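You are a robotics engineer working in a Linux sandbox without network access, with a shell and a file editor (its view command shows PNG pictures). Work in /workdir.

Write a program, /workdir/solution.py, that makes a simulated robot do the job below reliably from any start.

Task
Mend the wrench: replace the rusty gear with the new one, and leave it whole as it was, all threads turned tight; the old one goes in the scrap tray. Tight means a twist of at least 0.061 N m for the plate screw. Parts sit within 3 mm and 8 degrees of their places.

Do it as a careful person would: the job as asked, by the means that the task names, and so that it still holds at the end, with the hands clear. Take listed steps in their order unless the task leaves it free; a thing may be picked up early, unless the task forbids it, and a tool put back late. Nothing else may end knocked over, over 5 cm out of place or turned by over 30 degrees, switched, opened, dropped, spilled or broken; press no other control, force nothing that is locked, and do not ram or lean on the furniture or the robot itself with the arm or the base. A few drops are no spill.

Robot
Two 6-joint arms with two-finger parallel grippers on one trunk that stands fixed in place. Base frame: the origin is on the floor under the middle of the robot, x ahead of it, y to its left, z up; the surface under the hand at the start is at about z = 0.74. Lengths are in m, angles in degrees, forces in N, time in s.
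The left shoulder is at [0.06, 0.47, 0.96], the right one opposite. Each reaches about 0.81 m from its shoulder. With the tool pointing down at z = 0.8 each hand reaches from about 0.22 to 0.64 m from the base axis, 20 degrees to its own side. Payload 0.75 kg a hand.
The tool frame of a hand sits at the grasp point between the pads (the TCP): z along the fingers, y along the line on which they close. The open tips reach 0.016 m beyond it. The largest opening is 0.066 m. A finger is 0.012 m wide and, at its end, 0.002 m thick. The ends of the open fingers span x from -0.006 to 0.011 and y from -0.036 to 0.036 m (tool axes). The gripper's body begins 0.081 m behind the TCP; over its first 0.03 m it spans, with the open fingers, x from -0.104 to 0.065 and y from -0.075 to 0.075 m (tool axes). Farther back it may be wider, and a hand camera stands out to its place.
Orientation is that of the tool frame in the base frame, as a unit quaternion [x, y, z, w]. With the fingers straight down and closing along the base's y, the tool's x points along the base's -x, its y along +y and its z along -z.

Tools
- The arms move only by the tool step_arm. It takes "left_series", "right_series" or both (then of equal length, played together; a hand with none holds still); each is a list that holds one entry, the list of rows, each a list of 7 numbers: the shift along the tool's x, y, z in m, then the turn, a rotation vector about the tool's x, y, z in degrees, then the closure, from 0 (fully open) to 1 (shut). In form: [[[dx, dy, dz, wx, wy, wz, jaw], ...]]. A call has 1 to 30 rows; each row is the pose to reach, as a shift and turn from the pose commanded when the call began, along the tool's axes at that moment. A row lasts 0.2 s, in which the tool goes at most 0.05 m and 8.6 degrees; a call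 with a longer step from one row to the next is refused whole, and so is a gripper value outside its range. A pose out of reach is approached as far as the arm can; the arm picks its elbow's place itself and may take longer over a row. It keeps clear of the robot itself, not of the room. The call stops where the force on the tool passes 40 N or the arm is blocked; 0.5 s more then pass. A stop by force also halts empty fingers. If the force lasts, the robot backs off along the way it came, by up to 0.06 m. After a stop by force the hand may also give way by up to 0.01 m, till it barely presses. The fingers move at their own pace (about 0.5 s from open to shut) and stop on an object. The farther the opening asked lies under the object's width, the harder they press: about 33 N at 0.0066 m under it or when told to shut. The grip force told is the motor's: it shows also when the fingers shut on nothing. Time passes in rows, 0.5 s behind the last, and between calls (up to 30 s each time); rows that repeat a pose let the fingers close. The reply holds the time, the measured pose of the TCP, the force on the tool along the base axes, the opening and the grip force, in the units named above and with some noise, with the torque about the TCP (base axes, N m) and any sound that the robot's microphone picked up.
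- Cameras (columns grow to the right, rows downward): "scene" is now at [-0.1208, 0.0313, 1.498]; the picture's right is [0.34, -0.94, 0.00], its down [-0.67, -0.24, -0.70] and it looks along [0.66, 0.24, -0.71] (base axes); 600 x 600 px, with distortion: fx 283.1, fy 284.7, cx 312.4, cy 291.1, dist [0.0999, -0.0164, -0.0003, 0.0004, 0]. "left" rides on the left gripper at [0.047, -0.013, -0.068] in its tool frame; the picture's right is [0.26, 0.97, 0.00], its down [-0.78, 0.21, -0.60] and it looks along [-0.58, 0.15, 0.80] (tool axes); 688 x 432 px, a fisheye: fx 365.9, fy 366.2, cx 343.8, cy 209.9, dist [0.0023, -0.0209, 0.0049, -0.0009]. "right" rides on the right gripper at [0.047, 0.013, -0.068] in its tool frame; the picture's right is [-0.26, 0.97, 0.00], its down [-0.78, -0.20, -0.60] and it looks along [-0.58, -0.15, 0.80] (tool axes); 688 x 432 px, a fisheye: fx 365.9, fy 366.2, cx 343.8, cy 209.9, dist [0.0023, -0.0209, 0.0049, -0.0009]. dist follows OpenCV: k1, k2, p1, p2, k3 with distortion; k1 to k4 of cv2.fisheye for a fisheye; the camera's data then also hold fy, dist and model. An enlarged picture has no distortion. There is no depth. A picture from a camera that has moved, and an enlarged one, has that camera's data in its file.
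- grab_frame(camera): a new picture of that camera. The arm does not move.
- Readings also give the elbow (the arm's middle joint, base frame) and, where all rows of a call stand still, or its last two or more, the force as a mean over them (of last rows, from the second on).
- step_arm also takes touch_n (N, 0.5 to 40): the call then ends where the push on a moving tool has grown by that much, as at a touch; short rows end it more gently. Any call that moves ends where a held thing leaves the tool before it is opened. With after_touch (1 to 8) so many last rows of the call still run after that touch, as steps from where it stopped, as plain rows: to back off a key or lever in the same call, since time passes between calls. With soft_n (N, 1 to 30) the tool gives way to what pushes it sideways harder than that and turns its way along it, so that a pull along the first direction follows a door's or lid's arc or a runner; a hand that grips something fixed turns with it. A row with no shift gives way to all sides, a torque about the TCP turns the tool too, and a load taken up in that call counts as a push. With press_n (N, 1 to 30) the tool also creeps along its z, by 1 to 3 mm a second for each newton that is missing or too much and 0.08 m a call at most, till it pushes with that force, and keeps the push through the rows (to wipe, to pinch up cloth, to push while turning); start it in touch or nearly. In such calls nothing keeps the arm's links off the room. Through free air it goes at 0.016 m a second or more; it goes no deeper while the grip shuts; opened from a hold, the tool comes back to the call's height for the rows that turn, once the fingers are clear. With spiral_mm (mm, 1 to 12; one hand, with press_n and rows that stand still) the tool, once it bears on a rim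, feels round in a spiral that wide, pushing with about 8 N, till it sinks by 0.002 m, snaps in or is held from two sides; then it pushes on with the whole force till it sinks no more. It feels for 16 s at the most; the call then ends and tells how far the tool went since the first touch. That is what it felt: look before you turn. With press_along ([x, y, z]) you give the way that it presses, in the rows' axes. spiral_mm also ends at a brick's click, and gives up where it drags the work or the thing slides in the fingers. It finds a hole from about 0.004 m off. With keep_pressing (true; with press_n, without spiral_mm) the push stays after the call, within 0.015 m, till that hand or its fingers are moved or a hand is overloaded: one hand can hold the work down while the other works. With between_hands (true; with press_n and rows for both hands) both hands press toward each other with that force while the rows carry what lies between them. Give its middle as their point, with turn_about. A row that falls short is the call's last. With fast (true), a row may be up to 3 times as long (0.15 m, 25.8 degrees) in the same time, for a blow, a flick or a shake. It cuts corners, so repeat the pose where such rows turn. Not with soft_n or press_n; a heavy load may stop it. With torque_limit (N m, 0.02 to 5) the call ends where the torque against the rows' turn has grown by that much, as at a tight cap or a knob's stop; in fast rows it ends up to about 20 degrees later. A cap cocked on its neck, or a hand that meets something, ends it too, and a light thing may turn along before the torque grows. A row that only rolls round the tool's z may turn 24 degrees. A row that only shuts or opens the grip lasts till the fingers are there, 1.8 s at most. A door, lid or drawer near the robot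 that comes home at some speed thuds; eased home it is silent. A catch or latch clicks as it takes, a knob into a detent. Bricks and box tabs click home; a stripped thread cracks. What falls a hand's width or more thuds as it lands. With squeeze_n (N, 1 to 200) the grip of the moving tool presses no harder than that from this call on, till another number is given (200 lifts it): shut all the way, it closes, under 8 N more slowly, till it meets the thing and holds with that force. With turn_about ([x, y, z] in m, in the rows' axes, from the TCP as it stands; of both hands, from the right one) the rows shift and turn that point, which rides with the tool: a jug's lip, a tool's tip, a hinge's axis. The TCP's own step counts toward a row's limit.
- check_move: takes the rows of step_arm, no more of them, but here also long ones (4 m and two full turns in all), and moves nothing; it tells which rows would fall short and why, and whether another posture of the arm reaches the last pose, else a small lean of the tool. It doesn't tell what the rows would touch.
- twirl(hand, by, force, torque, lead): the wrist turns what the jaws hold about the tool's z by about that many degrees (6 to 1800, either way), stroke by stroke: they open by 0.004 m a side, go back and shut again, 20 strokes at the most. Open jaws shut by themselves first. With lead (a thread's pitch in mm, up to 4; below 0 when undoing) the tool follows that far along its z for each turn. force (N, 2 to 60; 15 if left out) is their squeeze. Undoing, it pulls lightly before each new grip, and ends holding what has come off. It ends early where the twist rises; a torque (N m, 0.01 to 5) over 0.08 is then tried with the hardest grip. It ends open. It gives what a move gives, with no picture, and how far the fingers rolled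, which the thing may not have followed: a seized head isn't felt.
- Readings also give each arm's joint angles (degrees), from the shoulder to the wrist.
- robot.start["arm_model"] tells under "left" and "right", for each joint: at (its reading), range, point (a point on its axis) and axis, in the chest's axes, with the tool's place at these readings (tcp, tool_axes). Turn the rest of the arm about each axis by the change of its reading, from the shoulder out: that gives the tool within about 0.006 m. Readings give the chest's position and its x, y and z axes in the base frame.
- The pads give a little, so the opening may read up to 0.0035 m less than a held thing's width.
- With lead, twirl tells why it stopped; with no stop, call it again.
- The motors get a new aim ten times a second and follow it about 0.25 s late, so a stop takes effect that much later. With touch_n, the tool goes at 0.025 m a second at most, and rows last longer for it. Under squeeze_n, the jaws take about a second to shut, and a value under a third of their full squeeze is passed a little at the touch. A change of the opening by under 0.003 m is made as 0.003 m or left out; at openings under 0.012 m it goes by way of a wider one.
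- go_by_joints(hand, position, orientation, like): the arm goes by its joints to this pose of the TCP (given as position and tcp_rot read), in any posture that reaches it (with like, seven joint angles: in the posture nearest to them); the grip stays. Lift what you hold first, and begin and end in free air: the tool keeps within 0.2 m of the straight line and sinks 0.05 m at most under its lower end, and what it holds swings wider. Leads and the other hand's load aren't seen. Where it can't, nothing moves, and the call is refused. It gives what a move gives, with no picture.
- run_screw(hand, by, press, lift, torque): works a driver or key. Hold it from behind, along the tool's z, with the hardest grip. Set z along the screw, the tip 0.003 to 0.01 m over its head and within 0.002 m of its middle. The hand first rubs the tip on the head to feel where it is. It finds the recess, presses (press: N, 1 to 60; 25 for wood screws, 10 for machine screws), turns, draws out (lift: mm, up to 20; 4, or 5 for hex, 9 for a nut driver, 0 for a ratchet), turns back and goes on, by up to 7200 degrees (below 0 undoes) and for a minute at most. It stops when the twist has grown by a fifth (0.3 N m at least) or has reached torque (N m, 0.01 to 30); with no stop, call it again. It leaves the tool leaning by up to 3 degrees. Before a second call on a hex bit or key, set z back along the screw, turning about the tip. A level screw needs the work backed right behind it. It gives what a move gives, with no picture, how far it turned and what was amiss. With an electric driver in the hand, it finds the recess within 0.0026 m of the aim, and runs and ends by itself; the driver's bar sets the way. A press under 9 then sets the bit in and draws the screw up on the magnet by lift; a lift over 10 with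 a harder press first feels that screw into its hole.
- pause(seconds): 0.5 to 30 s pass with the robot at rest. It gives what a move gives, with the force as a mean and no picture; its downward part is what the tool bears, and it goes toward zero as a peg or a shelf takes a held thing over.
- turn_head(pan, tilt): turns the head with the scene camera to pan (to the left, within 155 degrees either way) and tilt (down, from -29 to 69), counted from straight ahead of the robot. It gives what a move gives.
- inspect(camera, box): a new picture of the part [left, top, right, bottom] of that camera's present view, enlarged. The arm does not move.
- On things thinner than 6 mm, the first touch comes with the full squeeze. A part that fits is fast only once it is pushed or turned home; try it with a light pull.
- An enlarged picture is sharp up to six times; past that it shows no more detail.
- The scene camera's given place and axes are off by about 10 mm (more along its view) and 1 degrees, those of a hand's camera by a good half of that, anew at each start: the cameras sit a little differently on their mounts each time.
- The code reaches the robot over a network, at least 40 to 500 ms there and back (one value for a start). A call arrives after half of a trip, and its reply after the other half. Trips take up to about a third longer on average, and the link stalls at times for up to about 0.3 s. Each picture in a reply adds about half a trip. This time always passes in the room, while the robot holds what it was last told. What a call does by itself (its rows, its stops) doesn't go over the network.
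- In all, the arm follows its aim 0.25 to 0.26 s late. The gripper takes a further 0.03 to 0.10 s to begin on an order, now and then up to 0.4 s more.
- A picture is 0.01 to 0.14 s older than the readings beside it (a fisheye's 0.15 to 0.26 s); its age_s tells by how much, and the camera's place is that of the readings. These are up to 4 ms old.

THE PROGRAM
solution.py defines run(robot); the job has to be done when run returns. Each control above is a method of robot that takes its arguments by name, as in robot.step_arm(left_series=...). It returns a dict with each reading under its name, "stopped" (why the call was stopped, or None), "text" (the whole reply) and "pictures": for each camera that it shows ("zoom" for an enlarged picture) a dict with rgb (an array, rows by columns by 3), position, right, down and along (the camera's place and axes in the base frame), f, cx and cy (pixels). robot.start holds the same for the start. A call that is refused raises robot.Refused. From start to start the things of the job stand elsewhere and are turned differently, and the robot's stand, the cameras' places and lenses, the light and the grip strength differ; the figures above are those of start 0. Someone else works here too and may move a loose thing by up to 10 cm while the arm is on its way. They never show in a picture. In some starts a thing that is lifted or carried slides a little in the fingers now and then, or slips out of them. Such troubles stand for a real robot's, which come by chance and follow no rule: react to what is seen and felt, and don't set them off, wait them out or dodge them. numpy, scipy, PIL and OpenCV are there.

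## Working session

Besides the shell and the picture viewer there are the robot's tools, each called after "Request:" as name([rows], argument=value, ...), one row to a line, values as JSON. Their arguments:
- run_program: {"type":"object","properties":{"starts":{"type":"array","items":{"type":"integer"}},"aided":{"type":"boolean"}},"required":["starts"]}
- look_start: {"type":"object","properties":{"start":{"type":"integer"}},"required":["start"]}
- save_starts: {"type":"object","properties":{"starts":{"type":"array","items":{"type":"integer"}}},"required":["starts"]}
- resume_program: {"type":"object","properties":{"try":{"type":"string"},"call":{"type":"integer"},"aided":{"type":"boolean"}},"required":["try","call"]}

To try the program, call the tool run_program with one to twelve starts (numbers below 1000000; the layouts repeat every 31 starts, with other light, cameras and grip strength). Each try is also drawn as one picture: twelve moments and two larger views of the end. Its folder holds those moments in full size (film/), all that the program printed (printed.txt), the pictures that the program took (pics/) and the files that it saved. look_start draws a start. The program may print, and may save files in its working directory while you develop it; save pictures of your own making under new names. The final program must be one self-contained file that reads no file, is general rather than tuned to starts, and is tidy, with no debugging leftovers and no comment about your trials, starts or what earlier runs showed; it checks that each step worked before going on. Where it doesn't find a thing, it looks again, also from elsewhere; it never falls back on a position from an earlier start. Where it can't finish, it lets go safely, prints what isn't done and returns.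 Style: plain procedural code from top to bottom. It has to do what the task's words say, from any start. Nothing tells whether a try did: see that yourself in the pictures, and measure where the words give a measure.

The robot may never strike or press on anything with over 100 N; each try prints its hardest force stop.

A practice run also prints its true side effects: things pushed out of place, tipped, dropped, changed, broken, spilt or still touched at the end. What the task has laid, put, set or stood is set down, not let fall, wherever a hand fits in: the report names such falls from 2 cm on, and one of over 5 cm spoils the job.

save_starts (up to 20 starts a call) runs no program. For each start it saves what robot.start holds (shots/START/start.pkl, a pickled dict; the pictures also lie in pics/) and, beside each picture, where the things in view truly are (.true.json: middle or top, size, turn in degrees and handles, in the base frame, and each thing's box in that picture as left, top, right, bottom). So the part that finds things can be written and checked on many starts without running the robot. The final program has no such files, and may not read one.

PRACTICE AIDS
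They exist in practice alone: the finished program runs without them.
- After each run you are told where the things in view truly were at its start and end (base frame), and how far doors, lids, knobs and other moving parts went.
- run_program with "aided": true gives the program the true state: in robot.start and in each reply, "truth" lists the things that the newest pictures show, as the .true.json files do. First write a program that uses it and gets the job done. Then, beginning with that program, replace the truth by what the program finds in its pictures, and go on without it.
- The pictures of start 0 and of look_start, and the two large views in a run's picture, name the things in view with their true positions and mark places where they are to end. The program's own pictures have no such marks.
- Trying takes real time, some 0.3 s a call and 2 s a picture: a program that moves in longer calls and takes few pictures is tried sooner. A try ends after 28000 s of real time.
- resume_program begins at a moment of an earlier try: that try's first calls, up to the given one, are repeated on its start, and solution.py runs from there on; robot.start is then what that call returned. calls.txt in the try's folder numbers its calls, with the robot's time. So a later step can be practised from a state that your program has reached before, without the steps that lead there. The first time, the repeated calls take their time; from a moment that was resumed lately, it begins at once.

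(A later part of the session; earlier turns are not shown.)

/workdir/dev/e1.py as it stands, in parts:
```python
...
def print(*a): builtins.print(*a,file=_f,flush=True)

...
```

Request:
run_program(starts=[20,21,22,23,24,25,26,27,28,29,30], aided=false)

```text
start 20: the program ran to its end; ended at 1632 s after 1023 calls; force stops 0; side effects: none; picture: runs/049_start20/film.png
truly, at the start (base frame, m): gear middle [0.328, 0.155, 0.779], turned -1.0 degrees; ratchet cover plate middle [0.415, 0.07, 0.786], turned -90.0 degrees; plate screw middle [0.403, 0.038, 0.78], turned -90.0 degrees; plate screw middle [0.427, 0.038, 0.78], turned -90.0 degrees; red reversing lever middle [0.415, 0.05, 0.791], turned -90.0 degrees; rusty gear middle [0.415, 0.088, 0.785], turned -90.0 degrees; scrap tray top [0.49, 0.303, 0.756], turned -90.0 degrees; wrench body middle [0.415, -0.031, 0.766], turned -90.0 degrees; yellow t-handle hex key middle [0.47, -0.277, 0.811], turned -90.0 degrees; scrap tray middle [0.49, 0.303, 0.766], turned -90.0 degrees; blue work board middle [0.45, 0.018, 0.767], turned -90.0 degrees; wrench leaflet middle [0.748, -0.008, 0.873], turned -85.0 degrees
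truly, at the end (base frame, m): gear middle [0.414, 0.089, 0.785], turned -90.0 degrees; ratchet cover plate middle [0.414, 0.07, 0.786], turned -90.0 degrees; plate screw middle [0.403, 0.039, 0.78], turned 70.0 degrees; plate screw middle [0.427, 0.039, 0.78], turned 54.0 degrees; red reversing lever middle [0.414, 0.051, 0.791], turned -90.0 degrees; rusty gear middle [0.491, 0.303, 0.783], turned 0.0 degrees; scrap tray top [0.49, 0.304, 0.756], turned -90.0 degrees; yellow t-handle hex key middle [0.47, -0.276, 0.811], turned -90.0 degrees; scrap tray middle [0.49, 0.304, 0.766], turned -90.0 degrees

start 21: the program ran to its end; ended at 1520 s after 959 calls; force stops 0; side effects: none; picture: runs/049_start21/film.png
truly, at the start (base frame, m): gear middle [0.449, 0.027, 0.779], turned -97.0 degrees; ratchet cover plate middle [0.365, 0.07, 0.786], turned -90.0 degrees; plate screw middle [0.353, 0.038, 0.78], turned -90.0 degrees; plate screw middle [0.377, 0.038, 0.78], turned -90.0 degrees; red reversing lever middle [0.365, 0.05, 0.791], turned -90.0 degrees; rusty gear middle [0.365, 0.088, 0.785], turned -90.0 degrees; scrap tray top [0.44, 0.303, 0.756], turned -90.0 degrees; wrench body middle [0.365, -0.031, 0.766], turned -90.0 degrees; blue work board middle [0.4, 0.018, 0.767], turned -90.0 degrees; scrap tray middle [0.44, 0.303, 0.766], turned -90.0 degrees; yellow t-handle hex key middle [0.42, -0.277, 0.811], turned -90.0 degrees; wrench leaflet middle [0.719, 0.101, 0.873], turned -97.0 degrees
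truly, at the end (base frame, m): gear middle [0.365, 0.089, 0.785], turned -90.0 degrees; ratchet cover plate middle [0.365, 0.071, 0.786], turned -91.0 degrees; plate screw middle [0.352, 0.039, 0.78], turned 13.0 degrees; plate screw middle [0.376, 0.039, 0.78], turned 120.0 degrees; red reversing lever middle [0.364, 0.051, 0.791], turned -90.0 degrees; rusty gear middle [0.442, 0.302, 0.783], turned 0.0 degrees; scrap tray top [0.44, 0.303, 0.756], turned -90.0 degrees; yellow t-handle hex key middle [0.42, -0.277, 0.811], turned -90.0 degrees; scrap tray middle [0.44, 0.303, 0.766], turned -90.0 degrees

start 22: the program ran to its end; ended at 1432 s after 967 calls; force stops 0; side effects: none; picture: runs/049_start22/film.png
truly, at the start (base frame, m): gear middle [0.365, -0.006, 0.779], turned -176.0 degrees; ratchet cover plate middle [0.465, 0.07, 0.786], turned -90.0 degrees; plate screw middle [0.453, 0.038, 0.78], turned -90.0 degrees; red reversing lever middle [0.465, 0.05, 0.791], turned -90.0 degrees; rusty gear middle [0.465, 0.088, 0.785], turned -90.0 degrees; scrap tray top [0.54, 0.303, 0.756], turned -90.0 degrees; wrench body middle [0.465, -0.031, 0.766], turned -90.0 degrees; yellow t-handle hex key middle [0.52, -0.277, 0.811], turned -90.0 degrees; blue work board middle [0.5, 0.018, 0.767], turned -90.0 degrees; scrap tray middle [0.54, 0.303, 0.766], turned -90.0 degrees
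truly, at the end (base frame, m): gear middle [0.466, 0.089, 0.785], turned -90.0 degrees; ratchet cover plate middle [0.466, 0.071, 0.786], turned -90.0 degrees; plate screw middle [0.453, 0.039, 0.78], turned 139.0 degrees; plate screw middle [0.477, 0.039, 0.78], turned 31.0 degrees; red reversing lever middle [0.465, 0.051, 0.791], turned -91.0 degrees; rusty gear middle [0.542, 0.303, 0.783], turned 0.0 degrees; scrap tray top [0.541, 0.303, 0.756], turned -90.0 degrees; yellow t-handle hex key middle [0.52, -0.277, 0.811], turned -90.0 degrees; scrap tray middle [0.541, 0.303, 0.766], turned -90.0 degrees

start 23: the program ran to its end; ended at 1421 s after 935 calls; force stops 0; side effects: none; picture: runs/049_start23/film.png
truly, at the start (base frame, m): gear middle [0.352, 0.167, 0.779], turned -166.0 degrees; ratchet cover plate middle [0.365, 0.07, 0.786], turned -90.0 degrees; plate screw middle [0.353, 0.038, 0.78], turned -90.0 degrees; plate screw middle [0.377, 0.038, 0.78], turned -90.0 degrees; red reversing lever middle [0.365, 0.05, 0.791], turned -90.0 degrees; rusty gear middle [0.365, 0.088, 0.785], turned -90.0 degrees; scrap tray top [0.44, 0.303, 0.756], turned -90.0 degrees; wrench body middle [0.365, -0.031, 0.766], turned -90.0 degrees; yellow t-handle hex key middle [0.42, -0.277, 0.811], turned -90.0 degrees; scrap tray middle [0.44, 0.303, 0.766], turned -90.0 degrees; blue work board middle [0.4, 0.018, 0.767], turned -90.0 degrees
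truly, at the end (base frame, m): gear middle [0.365, 0.089, 0.785], turned -91.0 degrees; ratchet cover plate middle [0.365, 0.071, 0.786], turned -90.0 degrees; plate screw middle [0.353, 0.038, 0.78], turned 122.0 degrees; plate screw middle [0.377, 0.038, 0.78], turned 125.0 degrees; red reversing lever middle [0.365, 0.05, 0.791], turned -90.0 degrees; rusty gear middle [0.442, 0.303, 0.783], turned -1.0 degrees; scrap tray top [0.44, 0.303, 0.756], turned -90.0 degrees; yellow t-handle hex key middle [0.42, -0.277, 0.811], turned -90.0 degrees; scrap tray middle [0.44, 0.303, 0.766], turned -90.0 degrees

start 24: the program ran to its end; ended at 1871 s after 1120 calls; force stops 0; side effects: none; picture: runs/049_start24/film.png
truly, at the start (base frame, m): gear middle [0.394, 0.225, 0.779], turned -96.0 degrees; ratchet cover plate middle [0.465, 0.07, 0.786], turned -90.0 degrees; plate screw middle [0.453, 0.038, 0.78], turned -90.0 degrees; plate screw middle [0.477, 0.038, 0.78], turned -90.0 degrees; red reversing lever middle [0.465, 0.05, 0.791], turned -90.0 degrees; rusty gear middle [0.465, 0.088, 0.785], turned -90.0 degrees; scrap tray top [0.54, 0.303, 0.756], turned -90.0 degrees; wrench body middle [0.465, -0.031, 0.766], turned -90.0 degrees; yellow t-handle hex key middle [0.52, -0.277, 0.811], turned -90.0 degrees; scrap tray middle [0.54, 0.303, 0.766], turned -90.0 degrees; blue work board middle [0.5, 0.018, 0.767], turned -90.0 degrees
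truly, at the end (base frame, m): gear middle [0.465, 0.089, 0.785], turned -88.0 degrees; ratchet cover plate middle [0.465, 0.071, 0.786], turned -90.0 degrees; plate screw middle [0.453, 0.039, 0.78], turned 19.0 degrees; plate screw middle [0.477, 0.039, 0.78], turned 19.0 degrees; red reversing lever middle [0.464, 0.051, 0.791], turned -92.0 degrees; rusty gear middle [0.541, 0.303, 0.783], turned 0.0 degrees; scrap tray top [0.54, 0.304, 0.756], turned -90.0 degrees; yellow t-handle hex key middle [0.52, -0.277, 0.811], turned -90.0 degrees; scrap tray middle [0.54, 0.304, 0.766], turned -90.0 degrees

start 25: the program ran to its end; ended at 1643 s after 1018 calls; force stops 0; side effects: none; picture: runs/049_start25/film.png
truly, at the start (base frame, m): gear middle [0.445, 0.164, 0.779], turned 85.0 degrees; ratchet cover plate middle [0.465, 0.07, 0.786], turned -90.0 degrees; plate screw middle [0.453, 0.038, 0.78], turned -90.0 degrees; red reversing lever middle [0.465, 0.05, 0.791], turned -90.0 degrees; rusty gear middle [0.465, 0.088, 0.785], turned -90.0 degrees; scrap tray top [0.54, 0.303, 0.756], turned -90.0 degrees; yellow t-handle hex key middle [0.52, -0.277, 0.811], turned -90.0 degrees; wrench body middle [0.465, -0.031, 0.766], turned -90.0 degrees; blue work board middle [0.5, 0.018, 0.767], turned -90.0 degrees; scrap tray middle [0.54, 0.303, 0.766], turned -90.0 degrees
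truly, at the end (base frame, m): gear middle [0.464, 0.089, 0.785], turned -90.0 degrees; ratchet cover plate middle [0.465, 0.071, 0.786], turned -91.0 degrees; plate screw middle [0.452, 0.039, 0.78], turned 32.0 degrees; plate screw middle [0.476, 0.039, 0.78], turned 20.0 degrees; red reversing lever middle [0.464, 0.052, 0.791], turned -90.0 degrees; rusty gear middle [0.541, 0.303, 0.783], turned 0.0 degrees; scrap tray top [0.54, 0.304, 0.756], turned -90.0 degrees; yellow t-handle hex key middle [0.52, -0.276, 0.811], turned -90.0 degrees; scrap tray middle [0.54, 0.304, 0.766], turned -90.0 degrees

start 26: the program ran to its end; ended at 1630 s after 1018 calls; force stops 0; side effects: none; picture: runs/049_start26/film.png
truly, at the start (base frame, m): gear middle [0.508, 0.028, 0.779], turned 177.0 degrees; ratchet cover plate middle [0.415, 0.07, 0.786], turned -90.0 degrees; plate screw middle [0.403, 0.038, 0.78], turned -90.0 degrees; plate screw middle [0.427, 0.038, 0.78], turned -90.0 degrees; red reversing lever middle [0.415, 0.05, 0.791], turned -90.0 degrees; rusty gear middle [0.415, 0.088, 0.785], turned -90.0 degrees; scrap tray top [0.49, 0.303, 0.756], turned -90.0 degrees; wrench body middle [0.415, -0.031, 0.766], turned -90.0 degrees; yellow t-handle hex key middle [0.47, -0.277, 0.811], turned -90.0 degrees; blue work board middle [0.45, 0.018, 0.767], turned -90.0 degrees; scrap tray middle [0.49, 0.303, 0.766], turned -90.0 degrees
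truly, at the end (base frame, m): gear middle [0.416, 0.088, 0.785], turned -90.0 degrees; ratchet cover plate middle [0.416, 0.07, 0.786], turned -91.0 degrees; plate screw middle [0.404, 0.039, 0.78], turned 129.0 degrees; plate screw middle [0.428, 0.039, 0.78], turned 44.0 degrees; red reversing lever middle [0.416, 0.05, 0.791], turned -90.0 degrees; rusty gear middle [0.491, 0.303, 0.783], turned 0.0 degrees; scrap tray top [0.491, 0.303, 0.756], turned -90.0 degrees; yellow t-handle hex key middle [0.471, -0.277, 0.811], turned -90.0 degrees; scrap tray middle [0.491, 0.303, 0.766], turned -90.0 degrees

start 27: the program ran to its end; ended at 1781 s after 975 calls; force stops 0; side effects: none; picture: runs/049_start27/film.png
truly, at the start (base frame, m): gear middle [0.323, 0.05, 0.779], turned 83.0 degrees; ratchet cover plate middle [0.415, 0.07, 0.786], turned -90.0 degrees; plate screw middle [0.403, 0.038, 0.78], turned -90.0 degrees; plate screw middle [0.427, 0.038, 0.78], turned -90.0 degrees; red reversing lever middle [0.415, 0.05, 0.791], turned -90.0 degrees; rusty gear middle [0.415, 0.088, 0.785], turned -90.0 degrees; scrap tray top [0.49, 0.303, 0.756], turned -90.0 degrees; wrench body middle [0.415, -0.031, 0.766], turned -90.0 degrees; yellow t-handle hex key middle [0.47, -0.277, 0.811], turned -90.0 degrees; blue work board middle [0.45, 0.018, 0.767], turned -90.0 degrees; scrap tray middle [0.49, 0.303, 0.766], turned -90.0 degrees
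truly, at the end (base frame, m): gear middle [0.415, 0.089, 0.785], turned -90.0 degrees; ratchet cover plate middle [0.415, 0.071, 0.786], turned -90.0 degrees; plate screw middle [0.403, 0.039, 0.78], turned 21.0 degrees; plate screw middle [0.427, 0.039, 0.78], turned 134.0 degrees; red reversing lever middle [0.414, 0.051, 0.791], turned -90.0 degrees; rusty gear middle [0.491, 0.304, 0.783], turned -1.0 degrees; scrap tray top [0.491, 0.303, 0.756], turned -90.0 degrees; yellow t-handle hex key middle [0.471, -0.276, 0.811], turned -90.0 degrees; scrap tray middle [0.491, 0.303, 0.766], turned -90.0 degrees

start 28: the program ran to its end; ended at 1482 s after 1042 calls; force stops 0; side effects: none; picture: runs/049_start28/film.png
truly, at the start (base frame, m): gear middle [0.513, 0.037, 0.779], turned -51.0 degrees; ratchet cover plate middle [0.415, 0.07, 0.786], turned -90.0 degrees; plate screw middle [0.403, 0.038, 0.78], turned -90.0 degrees; plate screw middle [0.427, 0.038, 0.78], turned -90.0 degrees; red reversing lever middle [0.415, 0.05, 0.791], turned -90.0 degrees; rusty gear middle [0.415, 0.088, 0.785], turned -90.0 degrees; scrap tray top [0.49, 0.303, 0.756], turned -90.0 degrees; scrap tray middle [0.49, 0.303, 0.766], turned -90.0 degrees; wrench body middle [0.415, -0.031, 0.766], turned -90.0 degrees; yellow t-handle hex key middle [0.47, -0.277, 0.811], turned -90.0 degrees; blue work board middle [0.45, 0.018, 0.767], turned -90.0 degrees
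truly, at the end (base frame, m): gear middle [0.415, 0.088, 0.785], turned -90.0 degrees; ratchet cover plate middle [0.416, 0.07, 0.786], turned -90.0 degrees; plate screw middle [0.403, 0.039, 0.78], turned 151.0 degrees; plate screw middle [0.427, 0.039, 0.78], turned 43.0 degrees; red reversing lever middle [0.415, 0.05, 0.791], turned -89.0 degrees; rusty gear middle [0.491, 0.304, 0.783], turned 0.0 degrees; scrap tray top [0.49, 0.304, 0.756], turned -90.0 degrees; yellow t-handle hex key middle [0.471, -0.276, 0.811], turned -90.0 degrees; scrap tray middle [0.49, 0.304, 0.766], turned -90.0 degrees

start 29: the program ran to its end; ended at 1583 s after 1001 calls; force stops 0; side effects: none; picture: runs/049_start29/film.png
truly, at the start (base frame, m): gear middle [0.49, 0.16, 0.779], turned 76.0 degrees; ratchet cover plate middle [0.465, 0.07, 0.786], turned -90.0 degrees; plate screw middle [0.453, 0.038, 0.78], turned -90.0 degrees; red reversing lever middle [0.465, 0.05, 0.791], turned -90.0 degrees; rusty gear middle [0.465, 0.088, 0.785], turned -90.0 degrees; scrap tray top [0.54, 0.303, 0.756], turned -90.0 degrees; scrap tray middle [0.54, 0.303, 0.766], turned -90.0 degrees; wrench body middle [0.465, -0.031, 0.766], turned -90.0 degrees; yellow t-handle hex key middle [0.52, -0.277, 0.811], turned -90.0 degrees; blue work board middle [0.5, 0.018, 0.767], turned -90.0 degrees
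truly, at the end (base frame, m): gear middle [0.465, 0.089, 0.785], turned -90.0 degrees; ratchet cover plate middle [0.465, 0.071, 0.786], turned -91.0 degrees; plate screw middle [0.453, 0.039, 0.78], turned 26.0 degrees; plate screw middle [0.477, 0.039, 0.78], turned 21.0 degrees; red reversing lever middle [0.465, 0.051, 0.791], turned -90.0 degrees; rusty gear middle [0.54, 0.304, 0.783], turned 0.0 degrees; scrap tray top [0.54, 0.304, 0.756], turned -90.0 degrees; yellow t-handle hex key middle [0.52, -0.276, 0.811], turned -90.0 degrees; scrap tray middle [0.54, 0.304, 0.766], turned -90.0 degrees

start 30: the program ran to its end; ended at 1632 s after 1065 calls; force stops 0; side effects: none; picture: runs/049_start30/film.png
truly, at the start (base frame, m): gear middle [0.451, 0.172, 0.779], turned -170.0 degrees; ratchet cover plate middle [0.415, 0.07, 0.786], turned -90.0 degrees; plate screw middle [0.403, 0.038, 0.78], turned -90.0 degrees; plate screw middle [0.427, 0.038, 0.78], turned -90.0 degrees; red reversing lever middle [0.415, 0.05, 0.791], turned -90.0 degrees; rusty gear middle [0.415, 0.088, 0.785], turned -90.0 degrees; scrap tray top [0.49, 0.303, 0.756], turned -90.0 degrees; wrench body middle [0.415, -0.031, 0.766], turned -90.0 degrees; yellow t-handle hex key middle [0.47, -0.277, 0.811], turned -90.0 degrees; blue work board middle [0.45, 0.018, 0.767], turned -90.0 degrees; scrap tray middle [0.49, 0.303, 0.766], turned -90.0 degrees
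truly, at the end (base frame, m): gear middle [0.415, 0.089, 0.785], turned -90.0 degrees; ratchet cover plate middle [0.415, 0.071, 0.786], turned -91.0 degrees; plate screw middle [0.403, 0.039, 0.78], turned 24.0 degrees; plate screw middle [0.427, 0.039, 0.78], turned 121.0 degrees; red reversing lever middle [0.415, 0.051, 0.791], turned -91.0 degrees; rusty gear middle [0.491, 0.303, 0.783], turned 0.0 degrees; scrap tray top [0.491, 0.303, 0.756], turned -90.0 degrees; yellow t-handle hex key middle [0.47, -0.277, 0.811], turned -90.0 degrees; scrap tray middle [0.491, 0.303, 0.766], turned -90.0 degrees
```

```bash
cd /workdir; for d in runs/049_start*; do echo "== $d printed: $(wc -c < $d/printed.txt)"; cat $d/printed.txt | head -5; done; ls runs/049_start20; sed -n '1,3p;700,706p' runs/049_start20/calls.txt | cut -c1-420; grep -h -o -i -E "left the tool|thud[a-z]*|crack[a-z]*|clatter[a-z]*|snap[a-z]*|pop[a-z]*|blocked|force stop" runs/049_start*/calls.txt | sort | uniq -c
```

```text
== runs/049_start20 printed: 0
== runs/049_start21 printed: 0
== runs/049_start22 printed: 0
== runs/049_start23 printed: 0
== runs/049_start24 printed: 0
== runs/049_start25 printed: 0
== runs/049_start26 printed: 0
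== runs/049_start27 printed: 0
== runs/049_start28 printed: 0
== runs/049_start29 printed: 0
== runs/049_start30 printed: 0
calls.txt
film
film.png
pics
printed.txt
solution.py
1 2.3 s step_arm
2 4.0 s step_arm
3 5.4 s turn_head
700 1133.2 s step_arm
701 1134.3 s step_arm
702 1135.4 s step_arm
703 1136.5 s step_arm
704 1137.6 s step_arm
705 1139.0 s step_arm
706 1140.2 s step_arm
```

View /workdir/runs/049_start24/film.png

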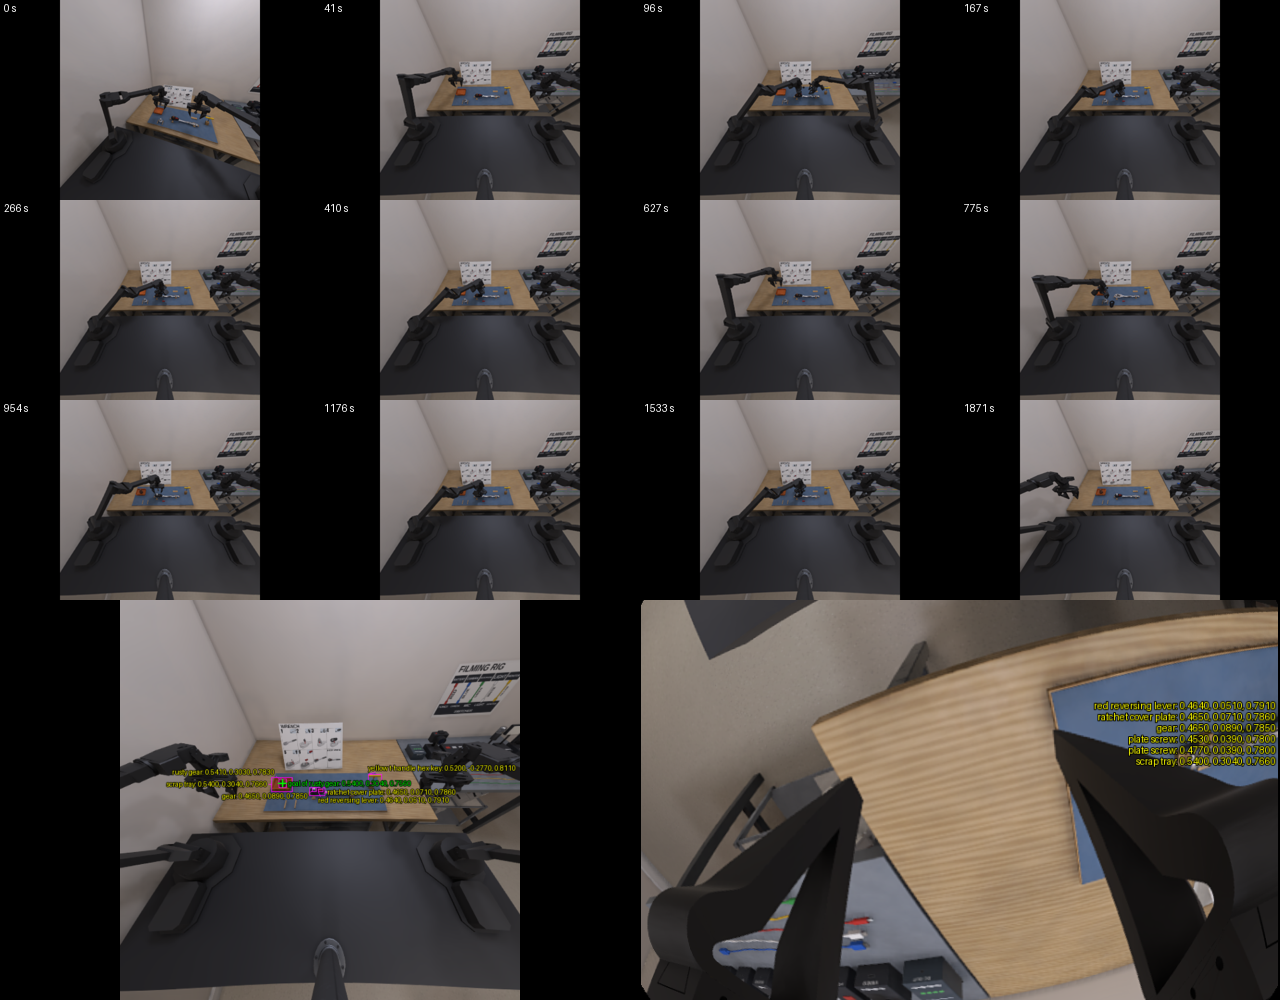

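```bash
cd /workdir && for d in runs/049_start*; do echo "== $d"; awk 'NF>4' $d/calls.txt | cut -d' ' -f4- | sed -E 's/[0-9.]+/#/g' | cut -c1-110 | sort | uniq -c; done; ls runs/049_start20/pics | tail -5; ls runs/049_start20/pics | wc -l; cmp solution.py runs/049_start20/solution.py && echo same
```

```text
== runs/049_start20
== runs/049_start21
== runs/049_start22
== runs/049_start23
== runs/049_start24
== runs/049_start25
== runs/049_start26
== runs/049_start27
== runs/049_start28
== runs/049_start29
== runs/049_start30
631_zoom.png
634_left.json
634_left.png
635_zoom.json
635_zoom.png
198
same
```

```bash
cd /workdir && cat > dev/final_sheet.py <<'E'
import glob, cv2, numpy as np
tiles=[]
for d in sorted(glob.glob('runs/049_start*')):
    z=sorted(glob.glob(d+'/pics/*_zoom.png'), key=lambda p:int(p.split('/')[-1].split('_')[0]))
    im=cv2.resize(cv2.imread(z[-1]),(400,400),interpolation=cv2.INTER_AREA)
    cv2.putText(im,d.split('_')[-1]+' '+z[-1].split('/')[-1][:-9],(5,20),0,0.6,(0,255,255),2)
    tiles.append(im); print(d,len(z))
tiles.append(np.zeros_like(tiles[0]))
cv2.imwrite('dev/final_sheet.png',np.vstack([np.hstack(tiles[i:i+4]) for i in (0,4,8)]))
E
python3 dev/final_sheet.py; grep -l "left the tool" runs/*/calls.txt | head -3; for d in runs/049_start*; do echo $d $(awk '{print $4}' $d/calls.txt | sort | uniq -c | tr -s ' \n' ' '); done
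```

```text
runs/049_start20 47
runs/049_start21 48
runs/049_start22 50
runs/049_start23 49
runs/049_start24 59
runs/049_start25 47
runs/049_start26 53
runs/049_start27 46
runs/049_start28 55
runs/049_start29 47
runs/049_start30 48
runs/049_start20 49 grab_frame 47 inspect 47 pause 879 step_arm 1 turn_head
runs/049_start21 50 grab_frame 48 inspect 48 pause 812 step_arm 1 turn_head
runs/049_start22 52 grab_frame 50 inspect 50 pause 814 step_arm 1 turn_head
runs/049_start23 51 grab_frame 49 inspect 49 pause 785 step_arm 1 turn_head
runs/049_start24 61 grab_frame 59 inspect 59 pause 940 step_arm 1 turn_head
runs/049_start25 49 grab_frame 47 inspect 47 pause 874 step_arm 1 turn_head
runs/049_start26 55 grab_frame 53 inspect 53 pause 856 step_arm 1 turn_head
runs/049_start27 48 grab_frame 46 inspect 46 pause 834 step_arm 1 turn_head
runs/049_start28 57 grab_frame 55 inspect 55 pause 874 step_arm 1 turn_head
runs/049_start29 49 grab_frame 47 inspect 47 pause 857 step_arm 1 turn_head
runs/049_start30 50 grab_frame 48 inspect 48 pause 918 step_arm 1 turn_head
```

View /workdir/dev/final_sheet.png

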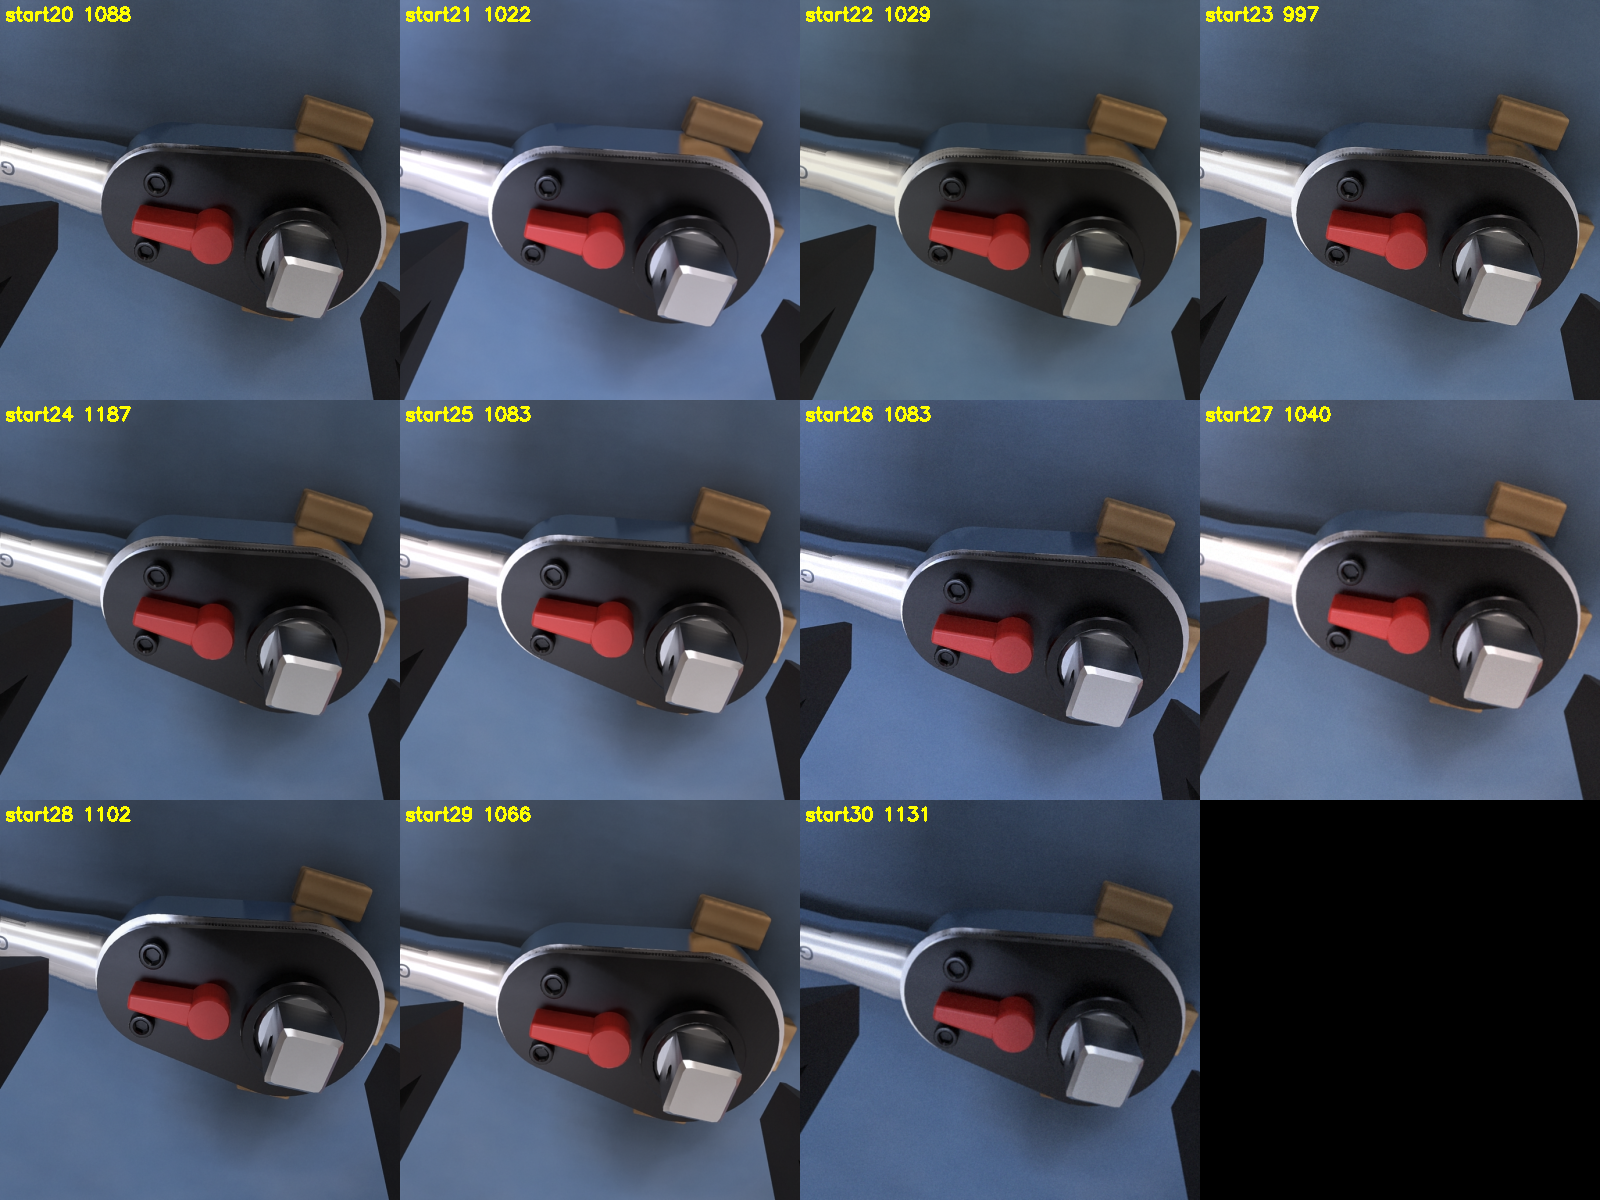

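```bash
cd /workdir && cat > dev/final_sheet2.py <<'E'
import glob, cv2, numpy as np, sys
for s in sys.argv[1:]:
    d='runs/049_start'+s
    z=sorted(glob.glob(d+'/pics/*_zoom.png'), key=lambda p:int(p.split('/')[-1].split('_')[0]))[5:]
    tiles=[]
    for p in z:
        im=cv2.resize(cv2.imread(p),(200,200),interpolation=cv2.INTER_AREA)
        cv2.putText(im,p.split('/')[-1][:-9],(3,14),0,0.45,(0,255,255),1)
        tiles.append(im)
    while len(tiles)%9: tiles.append(np.zeros_like(tiles[0]))
    cv2.imwrite(f'dev/final_{s}.png',np.vstack([np.hstack(tiles[i:i+9]) for i in range(0,len(tiles),9)]))
E
python3 dev/final_sheet2.py 20 21 22 23 24 25 26 27 28 29 30
```

```text
(no output)
```

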